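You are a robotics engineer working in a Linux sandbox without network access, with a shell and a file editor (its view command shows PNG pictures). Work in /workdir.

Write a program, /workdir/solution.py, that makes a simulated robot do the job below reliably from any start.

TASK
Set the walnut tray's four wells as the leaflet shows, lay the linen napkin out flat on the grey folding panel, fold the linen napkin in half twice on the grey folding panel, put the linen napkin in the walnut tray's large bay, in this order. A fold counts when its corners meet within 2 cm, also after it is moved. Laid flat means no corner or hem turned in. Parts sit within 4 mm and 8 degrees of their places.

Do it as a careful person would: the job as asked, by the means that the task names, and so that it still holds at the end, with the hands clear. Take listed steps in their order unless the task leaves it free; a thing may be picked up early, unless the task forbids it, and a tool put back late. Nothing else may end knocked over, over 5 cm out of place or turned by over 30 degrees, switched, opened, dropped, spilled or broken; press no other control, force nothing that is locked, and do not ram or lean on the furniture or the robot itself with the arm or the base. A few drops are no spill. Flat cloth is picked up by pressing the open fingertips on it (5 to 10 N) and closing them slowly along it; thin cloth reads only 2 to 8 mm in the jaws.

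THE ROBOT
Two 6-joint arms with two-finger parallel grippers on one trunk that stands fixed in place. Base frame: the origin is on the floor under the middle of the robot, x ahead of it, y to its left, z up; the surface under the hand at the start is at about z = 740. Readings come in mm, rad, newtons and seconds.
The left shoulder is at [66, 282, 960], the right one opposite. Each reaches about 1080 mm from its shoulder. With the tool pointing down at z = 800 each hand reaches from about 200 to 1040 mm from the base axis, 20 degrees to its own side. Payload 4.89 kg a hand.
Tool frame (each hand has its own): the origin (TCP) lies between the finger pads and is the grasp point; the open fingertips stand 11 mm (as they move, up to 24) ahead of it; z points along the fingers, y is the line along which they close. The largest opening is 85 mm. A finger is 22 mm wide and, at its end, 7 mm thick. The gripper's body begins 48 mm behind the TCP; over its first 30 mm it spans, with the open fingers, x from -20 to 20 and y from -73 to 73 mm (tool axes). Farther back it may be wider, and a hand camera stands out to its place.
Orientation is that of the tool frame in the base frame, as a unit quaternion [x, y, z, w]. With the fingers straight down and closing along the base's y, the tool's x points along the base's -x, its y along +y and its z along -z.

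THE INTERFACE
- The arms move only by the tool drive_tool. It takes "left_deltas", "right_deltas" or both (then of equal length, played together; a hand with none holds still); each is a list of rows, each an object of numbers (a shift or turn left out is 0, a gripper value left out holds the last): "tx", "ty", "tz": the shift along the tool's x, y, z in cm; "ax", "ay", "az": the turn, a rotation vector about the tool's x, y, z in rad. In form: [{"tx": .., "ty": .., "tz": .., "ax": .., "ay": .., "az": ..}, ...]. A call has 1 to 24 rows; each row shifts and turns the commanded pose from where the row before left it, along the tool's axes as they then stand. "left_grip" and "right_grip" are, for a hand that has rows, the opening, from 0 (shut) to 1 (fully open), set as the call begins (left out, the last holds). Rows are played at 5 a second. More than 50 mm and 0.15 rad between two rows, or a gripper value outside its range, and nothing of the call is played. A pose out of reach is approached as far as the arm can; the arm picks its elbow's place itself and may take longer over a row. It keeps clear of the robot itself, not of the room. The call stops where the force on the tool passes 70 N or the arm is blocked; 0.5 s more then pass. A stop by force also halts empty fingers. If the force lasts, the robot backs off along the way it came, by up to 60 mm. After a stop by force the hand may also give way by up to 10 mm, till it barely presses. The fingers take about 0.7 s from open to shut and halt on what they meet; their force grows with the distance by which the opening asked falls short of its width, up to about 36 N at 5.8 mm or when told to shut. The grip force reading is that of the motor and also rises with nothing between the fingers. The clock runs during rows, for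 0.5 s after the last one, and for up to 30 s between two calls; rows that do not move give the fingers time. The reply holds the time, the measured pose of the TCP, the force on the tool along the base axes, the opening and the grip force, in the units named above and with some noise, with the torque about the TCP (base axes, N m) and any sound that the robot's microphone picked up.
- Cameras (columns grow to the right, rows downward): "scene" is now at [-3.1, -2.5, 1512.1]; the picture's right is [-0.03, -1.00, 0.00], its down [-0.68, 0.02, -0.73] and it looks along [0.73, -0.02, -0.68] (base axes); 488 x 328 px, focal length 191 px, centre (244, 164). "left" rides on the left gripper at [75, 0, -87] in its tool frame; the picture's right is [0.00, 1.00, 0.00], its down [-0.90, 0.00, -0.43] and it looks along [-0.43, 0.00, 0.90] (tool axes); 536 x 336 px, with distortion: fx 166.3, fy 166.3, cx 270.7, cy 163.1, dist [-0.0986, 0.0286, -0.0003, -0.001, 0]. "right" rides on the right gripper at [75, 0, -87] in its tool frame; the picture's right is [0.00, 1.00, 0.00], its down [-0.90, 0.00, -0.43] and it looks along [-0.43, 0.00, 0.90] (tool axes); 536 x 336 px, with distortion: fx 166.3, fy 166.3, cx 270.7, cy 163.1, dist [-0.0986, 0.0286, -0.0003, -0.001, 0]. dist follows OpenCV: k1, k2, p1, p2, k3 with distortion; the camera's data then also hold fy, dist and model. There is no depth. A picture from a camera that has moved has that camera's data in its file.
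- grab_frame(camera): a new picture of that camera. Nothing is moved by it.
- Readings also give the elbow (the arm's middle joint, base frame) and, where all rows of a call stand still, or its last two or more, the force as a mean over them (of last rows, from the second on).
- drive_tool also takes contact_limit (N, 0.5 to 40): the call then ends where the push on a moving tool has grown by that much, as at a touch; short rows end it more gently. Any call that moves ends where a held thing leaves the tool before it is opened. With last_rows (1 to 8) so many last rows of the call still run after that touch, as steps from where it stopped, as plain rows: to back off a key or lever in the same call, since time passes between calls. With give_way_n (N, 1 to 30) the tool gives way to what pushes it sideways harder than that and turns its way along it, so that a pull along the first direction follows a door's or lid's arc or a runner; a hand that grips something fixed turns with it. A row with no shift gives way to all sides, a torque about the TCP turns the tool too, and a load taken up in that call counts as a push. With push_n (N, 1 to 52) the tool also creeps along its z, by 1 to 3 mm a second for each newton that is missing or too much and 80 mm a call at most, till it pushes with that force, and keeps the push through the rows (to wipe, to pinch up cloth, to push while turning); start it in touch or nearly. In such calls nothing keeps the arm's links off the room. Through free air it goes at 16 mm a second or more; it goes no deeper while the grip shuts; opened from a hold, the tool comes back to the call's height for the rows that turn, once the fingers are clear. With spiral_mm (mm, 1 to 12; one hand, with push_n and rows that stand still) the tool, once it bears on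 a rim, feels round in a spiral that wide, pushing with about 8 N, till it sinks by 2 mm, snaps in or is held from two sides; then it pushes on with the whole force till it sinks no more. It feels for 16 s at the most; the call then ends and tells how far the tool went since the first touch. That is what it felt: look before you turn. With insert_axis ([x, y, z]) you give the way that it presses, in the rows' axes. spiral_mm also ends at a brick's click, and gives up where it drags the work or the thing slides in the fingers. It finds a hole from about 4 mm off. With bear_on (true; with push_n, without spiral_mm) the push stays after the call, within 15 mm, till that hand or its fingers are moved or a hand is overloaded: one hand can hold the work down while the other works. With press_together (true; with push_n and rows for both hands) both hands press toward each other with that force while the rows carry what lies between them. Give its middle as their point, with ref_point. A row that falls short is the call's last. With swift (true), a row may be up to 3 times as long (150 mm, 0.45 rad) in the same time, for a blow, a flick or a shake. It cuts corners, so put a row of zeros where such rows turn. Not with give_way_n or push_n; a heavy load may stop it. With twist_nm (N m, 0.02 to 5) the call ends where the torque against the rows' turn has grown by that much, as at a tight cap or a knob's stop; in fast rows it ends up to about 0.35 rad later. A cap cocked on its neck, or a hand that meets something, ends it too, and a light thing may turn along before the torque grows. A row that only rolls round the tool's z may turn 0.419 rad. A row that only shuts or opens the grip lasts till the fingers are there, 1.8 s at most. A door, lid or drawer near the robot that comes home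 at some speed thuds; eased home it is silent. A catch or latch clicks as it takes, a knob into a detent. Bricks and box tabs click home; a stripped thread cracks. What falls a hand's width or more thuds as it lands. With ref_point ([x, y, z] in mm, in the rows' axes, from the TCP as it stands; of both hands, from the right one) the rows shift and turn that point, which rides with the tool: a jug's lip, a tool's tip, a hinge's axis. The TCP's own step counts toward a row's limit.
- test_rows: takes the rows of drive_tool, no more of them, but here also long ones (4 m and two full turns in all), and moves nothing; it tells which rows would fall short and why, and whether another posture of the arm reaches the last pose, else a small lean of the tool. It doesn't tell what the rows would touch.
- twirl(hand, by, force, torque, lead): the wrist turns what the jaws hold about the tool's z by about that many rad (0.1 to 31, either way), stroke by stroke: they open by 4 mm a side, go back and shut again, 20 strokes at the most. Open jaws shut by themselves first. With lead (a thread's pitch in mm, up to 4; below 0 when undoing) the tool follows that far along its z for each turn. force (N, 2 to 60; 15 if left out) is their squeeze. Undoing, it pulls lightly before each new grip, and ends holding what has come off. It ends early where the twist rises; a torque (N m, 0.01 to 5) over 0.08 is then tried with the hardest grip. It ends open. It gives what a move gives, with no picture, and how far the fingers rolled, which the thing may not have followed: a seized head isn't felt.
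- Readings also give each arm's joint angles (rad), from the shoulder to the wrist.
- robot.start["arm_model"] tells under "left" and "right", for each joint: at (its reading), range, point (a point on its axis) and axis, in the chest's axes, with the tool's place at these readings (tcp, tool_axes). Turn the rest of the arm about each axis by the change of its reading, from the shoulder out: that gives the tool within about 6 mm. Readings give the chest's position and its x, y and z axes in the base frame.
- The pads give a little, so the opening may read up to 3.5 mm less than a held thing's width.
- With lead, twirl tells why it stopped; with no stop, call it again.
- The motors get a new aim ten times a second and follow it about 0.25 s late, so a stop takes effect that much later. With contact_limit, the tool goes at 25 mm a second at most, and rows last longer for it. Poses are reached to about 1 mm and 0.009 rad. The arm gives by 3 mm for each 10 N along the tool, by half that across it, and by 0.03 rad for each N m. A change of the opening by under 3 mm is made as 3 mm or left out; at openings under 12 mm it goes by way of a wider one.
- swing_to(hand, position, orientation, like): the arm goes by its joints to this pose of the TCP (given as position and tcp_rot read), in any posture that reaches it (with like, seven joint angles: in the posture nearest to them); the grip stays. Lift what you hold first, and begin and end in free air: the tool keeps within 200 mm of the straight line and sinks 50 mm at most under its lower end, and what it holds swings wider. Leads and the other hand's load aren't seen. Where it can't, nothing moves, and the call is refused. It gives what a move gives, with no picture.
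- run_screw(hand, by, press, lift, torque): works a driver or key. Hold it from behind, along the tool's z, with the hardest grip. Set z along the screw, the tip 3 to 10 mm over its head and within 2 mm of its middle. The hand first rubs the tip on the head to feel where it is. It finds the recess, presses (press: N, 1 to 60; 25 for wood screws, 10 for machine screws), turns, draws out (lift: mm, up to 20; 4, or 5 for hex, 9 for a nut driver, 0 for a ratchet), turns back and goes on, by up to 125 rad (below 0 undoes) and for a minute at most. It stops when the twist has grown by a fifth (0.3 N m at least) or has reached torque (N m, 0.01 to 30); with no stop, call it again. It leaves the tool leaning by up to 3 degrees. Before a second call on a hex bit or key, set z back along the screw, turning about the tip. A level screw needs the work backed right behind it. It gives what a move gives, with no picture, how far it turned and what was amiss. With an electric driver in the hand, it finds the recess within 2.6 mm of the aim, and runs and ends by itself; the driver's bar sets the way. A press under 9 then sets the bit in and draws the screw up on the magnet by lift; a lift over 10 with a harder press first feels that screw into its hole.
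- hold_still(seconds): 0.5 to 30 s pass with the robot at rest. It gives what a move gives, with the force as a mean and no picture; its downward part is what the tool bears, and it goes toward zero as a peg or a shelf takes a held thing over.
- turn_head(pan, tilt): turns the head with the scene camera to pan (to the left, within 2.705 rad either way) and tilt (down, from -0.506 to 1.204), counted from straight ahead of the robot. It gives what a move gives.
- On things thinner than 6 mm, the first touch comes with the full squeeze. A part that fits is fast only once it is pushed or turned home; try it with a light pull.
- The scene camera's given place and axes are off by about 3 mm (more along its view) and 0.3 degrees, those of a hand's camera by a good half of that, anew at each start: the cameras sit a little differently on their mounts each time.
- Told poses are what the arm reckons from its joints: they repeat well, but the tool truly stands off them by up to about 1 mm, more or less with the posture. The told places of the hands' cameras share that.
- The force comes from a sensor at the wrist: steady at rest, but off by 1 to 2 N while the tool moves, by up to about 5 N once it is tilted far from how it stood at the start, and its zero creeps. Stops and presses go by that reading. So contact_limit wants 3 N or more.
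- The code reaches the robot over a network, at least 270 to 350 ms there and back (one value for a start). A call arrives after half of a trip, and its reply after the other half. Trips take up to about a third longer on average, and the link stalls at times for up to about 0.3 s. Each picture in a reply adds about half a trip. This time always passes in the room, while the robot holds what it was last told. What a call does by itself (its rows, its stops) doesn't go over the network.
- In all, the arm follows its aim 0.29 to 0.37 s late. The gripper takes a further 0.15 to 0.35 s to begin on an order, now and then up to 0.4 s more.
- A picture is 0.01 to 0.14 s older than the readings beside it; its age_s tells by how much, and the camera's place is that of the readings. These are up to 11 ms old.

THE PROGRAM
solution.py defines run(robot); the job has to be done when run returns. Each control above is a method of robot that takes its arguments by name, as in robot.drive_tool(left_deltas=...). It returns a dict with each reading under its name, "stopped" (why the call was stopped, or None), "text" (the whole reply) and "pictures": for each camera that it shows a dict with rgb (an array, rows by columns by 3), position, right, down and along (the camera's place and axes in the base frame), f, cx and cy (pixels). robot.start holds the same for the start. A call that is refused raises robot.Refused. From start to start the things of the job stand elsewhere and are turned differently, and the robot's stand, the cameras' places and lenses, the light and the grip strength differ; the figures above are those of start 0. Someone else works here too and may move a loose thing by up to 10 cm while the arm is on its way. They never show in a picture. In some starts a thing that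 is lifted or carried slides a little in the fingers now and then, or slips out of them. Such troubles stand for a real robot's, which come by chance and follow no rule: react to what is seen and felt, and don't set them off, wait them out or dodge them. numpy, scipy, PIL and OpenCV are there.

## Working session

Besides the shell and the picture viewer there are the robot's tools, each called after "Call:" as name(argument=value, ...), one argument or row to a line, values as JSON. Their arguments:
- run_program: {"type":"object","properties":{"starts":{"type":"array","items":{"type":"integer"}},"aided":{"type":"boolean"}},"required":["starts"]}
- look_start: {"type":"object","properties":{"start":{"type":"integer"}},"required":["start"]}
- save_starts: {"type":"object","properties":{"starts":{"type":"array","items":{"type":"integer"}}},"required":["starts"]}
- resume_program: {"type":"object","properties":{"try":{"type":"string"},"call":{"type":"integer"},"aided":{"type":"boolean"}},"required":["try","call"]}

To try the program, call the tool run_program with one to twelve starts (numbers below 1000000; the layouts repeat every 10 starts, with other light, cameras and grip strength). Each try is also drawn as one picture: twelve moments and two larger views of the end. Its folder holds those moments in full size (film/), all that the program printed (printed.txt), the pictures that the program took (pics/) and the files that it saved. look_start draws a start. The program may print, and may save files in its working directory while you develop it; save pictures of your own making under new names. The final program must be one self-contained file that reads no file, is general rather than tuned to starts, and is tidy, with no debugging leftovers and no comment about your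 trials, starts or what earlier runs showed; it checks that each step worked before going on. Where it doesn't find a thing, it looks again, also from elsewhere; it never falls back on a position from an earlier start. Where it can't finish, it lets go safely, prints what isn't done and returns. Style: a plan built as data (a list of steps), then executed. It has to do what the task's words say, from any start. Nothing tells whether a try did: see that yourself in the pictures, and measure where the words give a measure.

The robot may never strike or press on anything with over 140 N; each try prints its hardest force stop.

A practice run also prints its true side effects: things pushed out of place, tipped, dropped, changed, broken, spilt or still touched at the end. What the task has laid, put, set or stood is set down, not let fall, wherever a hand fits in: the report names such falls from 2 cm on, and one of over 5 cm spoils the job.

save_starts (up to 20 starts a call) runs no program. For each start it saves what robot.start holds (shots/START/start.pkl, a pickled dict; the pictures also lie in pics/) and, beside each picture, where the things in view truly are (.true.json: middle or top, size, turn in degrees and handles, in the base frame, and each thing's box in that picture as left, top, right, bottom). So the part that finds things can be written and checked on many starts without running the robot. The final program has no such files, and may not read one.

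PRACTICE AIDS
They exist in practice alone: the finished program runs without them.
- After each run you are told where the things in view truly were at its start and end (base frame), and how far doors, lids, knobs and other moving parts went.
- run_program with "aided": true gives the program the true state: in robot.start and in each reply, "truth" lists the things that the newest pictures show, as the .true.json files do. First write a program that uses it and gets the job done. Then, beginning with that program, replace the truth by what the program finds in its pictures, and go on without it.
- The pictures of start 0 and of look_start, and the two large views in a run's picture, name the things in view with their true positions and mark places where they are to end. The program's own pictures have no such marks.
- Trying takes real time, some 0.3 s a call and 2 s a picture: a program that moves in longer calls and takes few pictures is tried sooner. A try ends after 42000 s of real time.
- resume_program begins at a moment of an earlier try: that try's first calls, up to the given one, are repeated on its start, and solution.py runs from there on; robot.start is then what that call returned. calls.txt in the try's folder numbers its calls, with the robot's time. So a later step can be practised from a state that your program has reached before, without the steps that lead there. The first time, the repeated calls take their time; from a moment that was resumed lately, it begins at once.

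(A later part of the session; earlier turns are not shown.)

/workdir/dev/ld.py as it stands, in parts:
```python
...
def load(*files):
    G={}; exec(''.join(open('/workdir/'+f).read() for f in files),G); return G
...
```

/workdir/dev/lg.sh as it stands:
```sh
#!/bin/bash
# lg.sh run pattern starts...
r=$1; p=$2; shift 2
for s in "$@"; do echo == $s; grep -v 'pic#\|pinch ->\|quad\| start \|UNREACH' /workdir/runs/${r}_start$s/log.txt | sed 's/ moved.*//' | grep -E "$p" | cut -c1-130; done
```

```bash
cd /workdir && cat dev/mont.py; python3 - <<'E'
import json,glob
for n in range(10):
    T=json.load(open(glob.glob(f'shots/{n}/pics/*scene*.true.json')[0]))['things']
    d={t['name']:t for t in T}
    if n==0: print([ (t['name'],list(t.keys())) for t in T])
    nap=d['linen napkin']; tr=d['walnut tray']; pn=d['grey folding panel']
    print(n,'nap',[[int(x) for x in c] for c in nap['own_corners']],'tray',[int(x) for x in tr['centre'][:2]],round(tr['yaw']),'panel',[int(x) for x in pn['top'][:2]])
E
python3 dev/mont.py $(for n in 0 1 2 3 4 5 6 7 8 9; do ls shots/$n/pics/*left.png; done) -c 3 -s 1
```

```text
import sys,cv2,numpy as np,os
def mont(files,out='tmp/a.png',cols=3,sc=1.2,crop=None,rot=False):
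    ims=[]
    for f in files:
        im=cv2.imread(f) if isinstance(f,str) else f
        if crop: im=im[crop[1]:crop[3],crop[0]:crop[2]]
        if rot: im=im[::-1,::-1]
        im=cv2.resize(im,None,fx=sc,fy=sc,interpolation=cv2.INTER_CUBIC if sc>=1 else cv2.INTER_AREA)
        if isinstance(f,str): cv2.putText(im,os.path.basename(f)[:-4],(5,18),0,.6,(0,255,0),2)
        ims.append(im)
    H=max(i.shape[0] for i in ims);W=max(i.shape[1] for i in ims)
    ims=[cv2.copyMakeBorder(i,0,H-i.shape[0],0,W-i.shape[1],0) for i in ims]
    while len(ims)%cols: ims.append(ims[0]*0)
    cv2.imwrite(out,np.vstack([np.hstack(ims[i:i+cols]) for i in range(0,len(ims),cols)]))
if __name__=='__main__':
    import argparse
    a=argparse.ArgumentParser();a.add_argument('files',nargs='+');a.add_argument('-o',default='tmp/a.png');a.add_argument('-c',type=int,default=3);a.add_argument('-s',type=float,default=1.2);a.add_argument('--crop',type=int,nargs=4);a.add_argument('--rot',action='store_true')
    a=a.parse_args();mont(a.files,a.o,a.c,a.s,a.crop,a.rot)
[('walnut tray', ['name', 'centre', 'size', 'yaw', 'tilt', 'foot_top_z', 'box']), ('espresso tumbler', ['name', 'centre', 'size', 'yaw', 'tilt', 'foot_top_z', 'box']), ('mousse glass', ['name', 'centre', 'size', 'yaw', 'tilt', 'foot_top_z', 'box']), ('fluted cake', ['name', 'centre', 'size', 'yaw', 'tilt', 'foot_top_z', 'box']), ('pistachio macaron', ['name', 'centre', 'size', 'yaw', 'tilt', 'foot_top_z', 'box']), ('raspberry macaron', ['name', 'centre', 'size', 'yaw', 'tilt', 'foot_top_z', 'box']), ('linen napkin', ['name', 'centre', 'corners', 'top_z', 'own_corners', 'lies_open', 'box']), ('grey folding panel', ['name', 'top', 'size', 'yaw']), ("walnut tray's large bay", ['name', 'top', 'size', 'yaw']), ('slate platter', ['name', 'centre',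 'size', 'yaw', 'tilt', 'foot_top_z', 'box'])]
0 nap [[986, 214, 741], [872, 244, 742], [1000, 499, 777], [1082, 463, 741]] tray [814, -429] 92 panel [830, -100]
1 nap [[961, 67, 741], [845, 124, 742], [969, 378, 741], [1105, 307, 741]] tray [846, -443] -48 panel [830, -200]
2 nap [[986, 64, 741], [855, 73, 743], [875, 351, 741], [1062, 333, 741]] tray [864, -445] 147 panel [830, -200]
3 nap [[973, 112, 741], [855, 163, 742], [1002, 404, 778], [1095, 357, 741]] tray [772, -373] -165 panel [830, -100]
4 nap [[999, 182, 741], [868, 201, 742], [905, 474, 741], [1053, 450, 741]] tray [831, -428] 103 panel [830, -100]
5 nap [[1019, 77, 741], [892, 69, 742], [875, 354, 741], [1034, 354, 741]] tray [811, -616] 164 panel [830, -200]
6 nap [[1025, 38, 741], [896, 54, 742], [937, 335, 741], [1088, 306, 742]] tray [848, -434] -95 panel [830, -200]
7 nap [[973, 1, 741], [862, 36, 742], [950, 297, 741], [1085, 242, 741]] tray [810, -435] -41 panel [830, -200]
8 nap [[939, 210, 741], [831, 276, 741], [968, 517, 741], [1094, 436, 741]] tray [816, -458] 109 panel [830, -50]
9 nap [[1024, 215, 741], [899, 247, 741], [954, 509, 768], [1092, 484, 741]] tray [842, -484] 113 panel [830, -50]
```

View /workdir/tmp/a.png

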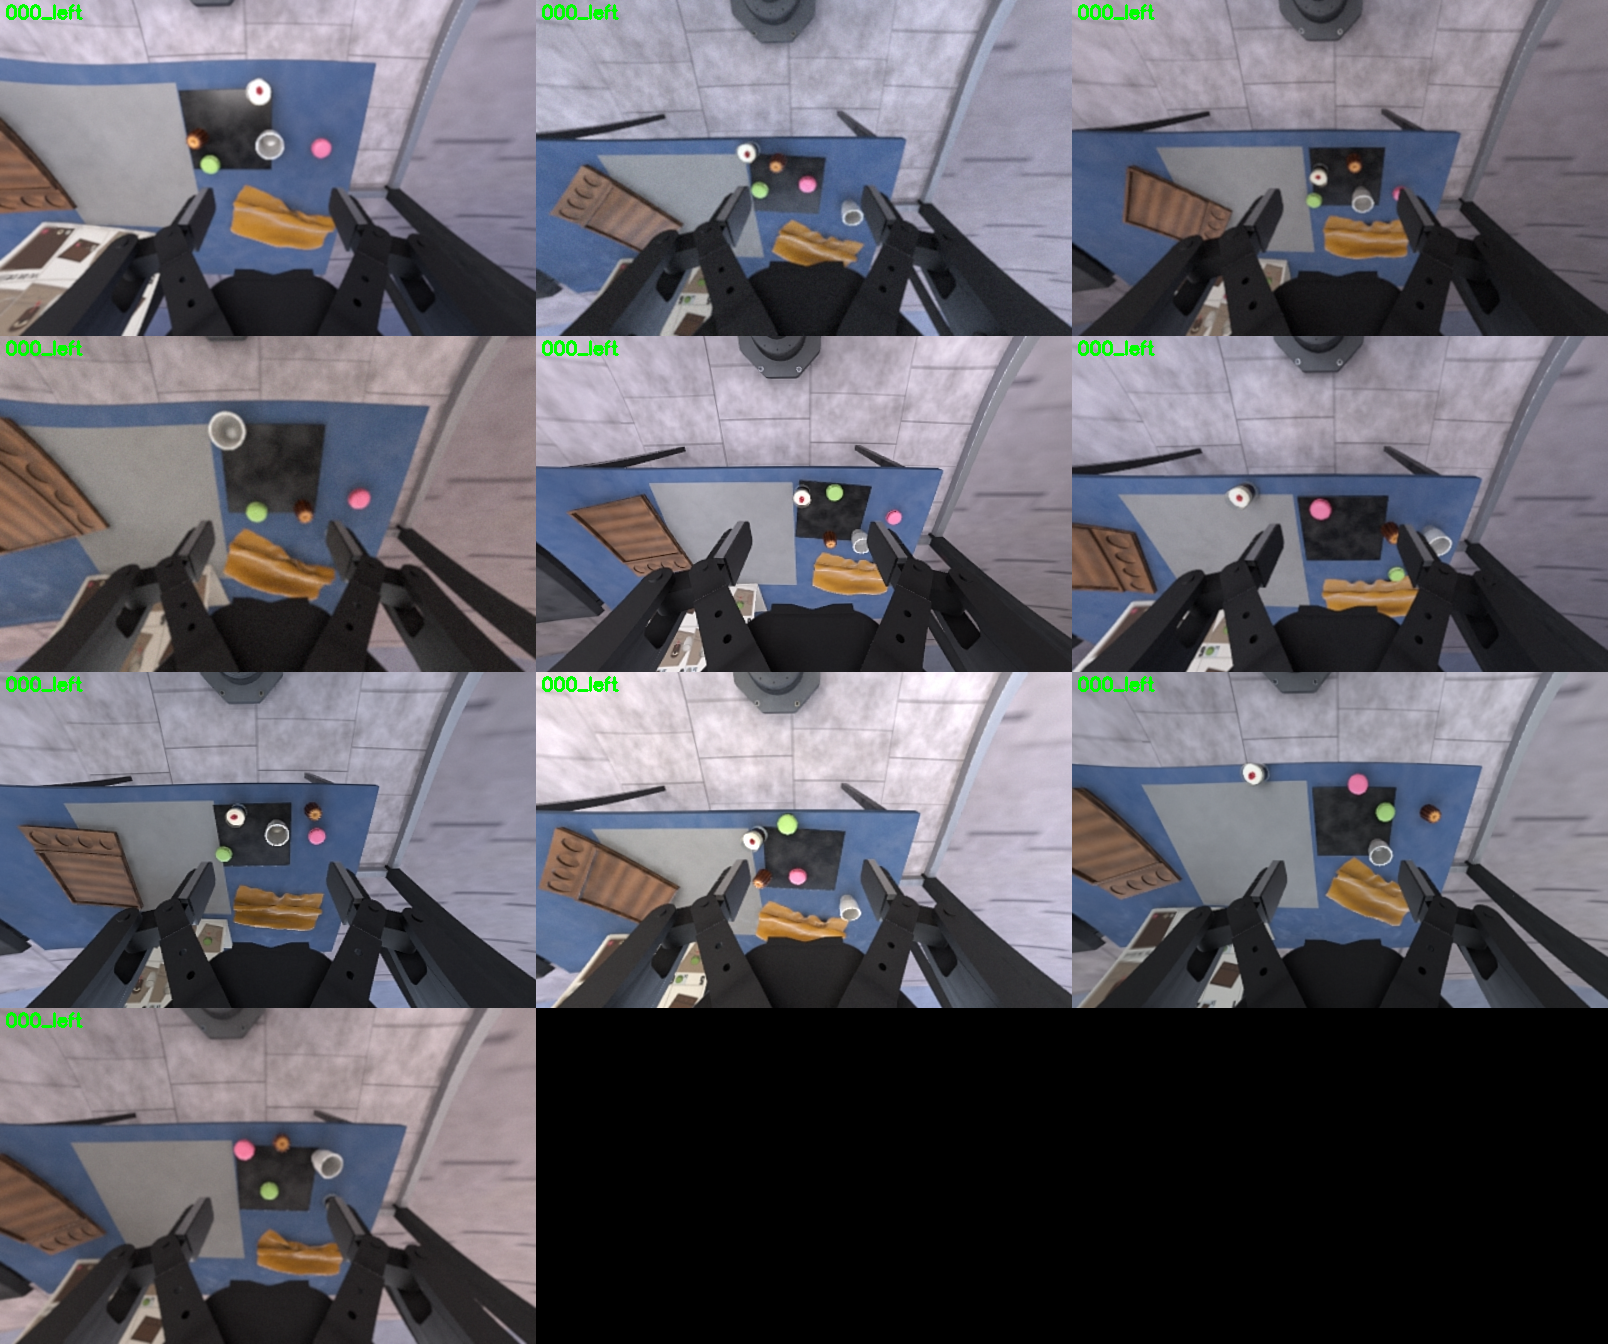

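```bash
cd /workdir && python3 dev/mont.py runs/035_start{600,604,624,620}/v_c1_right.png runs/035_start{600,604}/v_d1_right.png -c 2 -s 1.3; dev/lg.sh 035 'slid|half|edge|gripped|FOLD|bite' 604 624 610 614 630 634 | grep -v 'DABC.*top.*slid' | cut -c1-120
```

```text
== 604
37 slid [[988,98,741],[886,-29,742],[826,273,741],[989,353,741]] 0.66 767.0 d [163, 308, 182, 255, 238, 396]
189 slid [[871,-136,748],[561,-133,736],[560,-131,736],[871,-128,743]] 0.50 748.0 d [310, 2, 311, 9, 311, 310]
201 edge 7.9 2.0
201 gripped [[871,-136,748],[559,-132,750],[562,-131,749],[871,-128,743]] 0.50 753.0 d [312, 3, 309, 9, 309, 312]
209 half [[807,-139,748],[704,-132,844],[704,-132,845],[808,-132,743]] 0.28 845.0 d [141, 1, 146, 9, 142, 145]
216 bite 15.5 off ((787.6 9.2 761.0) (791.3 -117.4 755.6)) 792.0
227 FOLD DABC out/side/z [[-1,-5,3],[5,3,10],[2,3,9],[-1,3,1]] top 19.0 max 12 2d 10
257 slid DABC out/side/z [[-3,4,-1],[-1,-5,7],[1,-2,6],[3,-1,-2]] top 19.0 max 12 2d 9
260 edge 2.9
265 gripped DABC out/side/z [[-2,4,16],[-2,-6,17],[1,-3,17],[2,-1,16]] top 19.0 max 10 2d 10
== 624
36 slid [[990,101,741],[890,-31,742],[822,272,741],[984,356,741]] 0.67 769.0 d [166, 311, 182, 255, 240, 398]
177 slid [[872,-139,748],[562,-134,737],[573,-158,746],[885,-131,743]] 0.51 753.0 d [310, 28, 313, 16, 300, 323]
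189 edge 2.0 2.0
189 gripped [[871,-139,748],[560,-132,751],[574,-158,747],[884,-130,743]] 0.52 753.0 d [311, 30, 311, 17, 298, 324]
197 half [[807,-140,748],[705,-132,845],[700,-158,831],[820,-133,743]] 0.32 845.0 d [141, 30, 151, 16, 137, 154]
203 bite 9.0 off ((792.9 8.3 774.7) (794.9 -118.5 771.4)) 804.5
211 FOLD DABC out/side/z [[-7,-5,6],[17,30,8],[2,3,3],[5,3,2]] top 20.0 max 42 2d 42
240 slid DABC out/side/z [[1,8,2],[7,-34,6],[0,-3,0],[-2,-6,-1]] top 21.0 max 43 2d 42
243 edge 2.7
248 gripped DABC out/side/z [[1,8,18],[10,-33,26],[1,-2,18],[-3,-6,18]] top 26.0 max 43 2d 42
== 610
40 slid [[981,105,741],[890,-37,741],[826,272,741],[986,355,741]] 0.68 769.0 d [169, 316, 180, 250, 228, 404]
183 slid [[871,-128,745],[563,-131,731],[559,-128,729],[870,-122,742]] 0.50 751.0 d [308, 5, 311, 7, 312, 307]
196 edge 1.6 2.0
196 gripped [[871,-128,745],[562,-128,752],[560,-125,752],[870,-122,742]] 0.49 758.0 d [309, 4, 310, 7, 311, 308]
213 half [[576,-150,740],[753,-128,875],[752,-125,877],[576,-145,741]] 0.32 877.0 d [224, 4, 223, 5, 224, 223]
220 bite 15.0
230 FOLD DABC out/side/z [[1,5,-1],[-5,-3,8],[-2,-6,8],[1,0,0]] top 15.0 max 15 2d 11
256 slid DABC out/side/z [[4,3,-3],[-6,0,5],[-5,-3,5],[1,-1,-2]] top 15.0 max 13 2d 11
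259 edge 2.9
264 gripped DABC out/side/z [[4,4,16],[-7,0,18],[-6,-4,17],[1,0,17]] top 22.0 max 13 2d 13
== 614
39 slid [[988,96,741],[884,-27,742],[826,274,741],[990,353,741]] 0.66 766.0 d [161, 307, 182, 257, 241, 395]
194 slid [[873,-130,749],[562,-135,741],[562,-134,740],[874,-124,743]] 0.50 751.0 d [311, 1, 312, 9, 311, 312]
207 edge 2.2 2.2
207 gripped [[873,-130,749],[561,-134,751],[564,-134,750],[874,-124,743]] 0.51 755.0 d [312, 3, 310, 9, 309, 313]
224 half [[578,-131,740],[753,-135,874],[753,-135,872],[576,-124,741]] 0.32 875.0 d [220, 2, 220, 7, 219, 222]
232 bite 13.5
242 FOLD DABC out/side/z [[-2,5,1],[3,-2,7],[2,-2,7],[0,-2,1]] top 18.0 max 10 2d 9
269 slid DABC out/side/z [[1,5,-3],[0,-3,5],[0,-3,4],[-2,-1,-3]] top 16.0 max 11 2d 8
272 edge 2.9
278 gripped DABC out/side/z [[2,5,16],[1,-4,17],[0,-4,17],[-1,-2,16]] top 21.0 max 9 2d 9
== 630
39 slid [[982,105,741],[891,-36,741],[826,273,741],[986,355,741]] 0.68 769.0 d [168, 316, 180, 250, 229, 402]
182 slid [[869,-133,744],[562,-133,727],[561,-130,725],[869,-128,741]] 0.50 751.0 d [307, 4, 308, 6, 309, 307]
194 edge 10.4 9.2
194 gripped [[870,-133,744],[564,-131,746],[571,-129,751],[869,-128,741]] 0.50 753.0 d [306, 9, 298, 6, 299, 305]
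210 half [[582,-123,741],[750,-131,875],[771,42,742],[570,27,719]] 0.33 875.0 d [215, 219, 203, 152, 251, 286]
218 bite 8.5
226 FOLD DABC out/side/z [[4,119,1],[50,43,1],[-83,-106,3],[79,-13,-33]] top 38.0 max 241 2d 241
== 634
37 slid [[989,98,741],[886,-29,742],[826,273,741],[989,353,741]] 0.66 767.0 d [164, 308, 182, 255, 239, 396]
191 slid [[872,-131,749],[560,-132,740],[560,-130,739],[872,-125,742]] 0.50 753.0 d [312, 2, 312, 9, 312, 312]
205 edge 2.0 2.0
205 gripped [[872,-131,748],[560,-131,752],[563,-130,750],[872,-125,742]] 0.50 753.0 d [312, 4, 309, 8, 309, 312]
222 half [[582,-133,741],[752,-130,874],[753,-129,872],[580,-126,741]] 0.32 874.0 d [216, 2, 217, 7, 215, 217]
230 bite 14.5
240 FOLD DABC out/side/z [[-2,7,1],[3,-3,8],[3,-6,7],[0,0,1]] top 19.0 max 15 2d 14
267 slid DABC out/side/z [[2,7,-3],[0,-4,5],[-1,-6,4],[-1,0,-2]] top 17.0 max 15 2d 13
272 edge 2.7
276 gripped DABC out/side/z [[3,7,16],[-1,-5,18],[-2,-7,17],[-1,0,17]] top 21.0 max 15 2d 15
```

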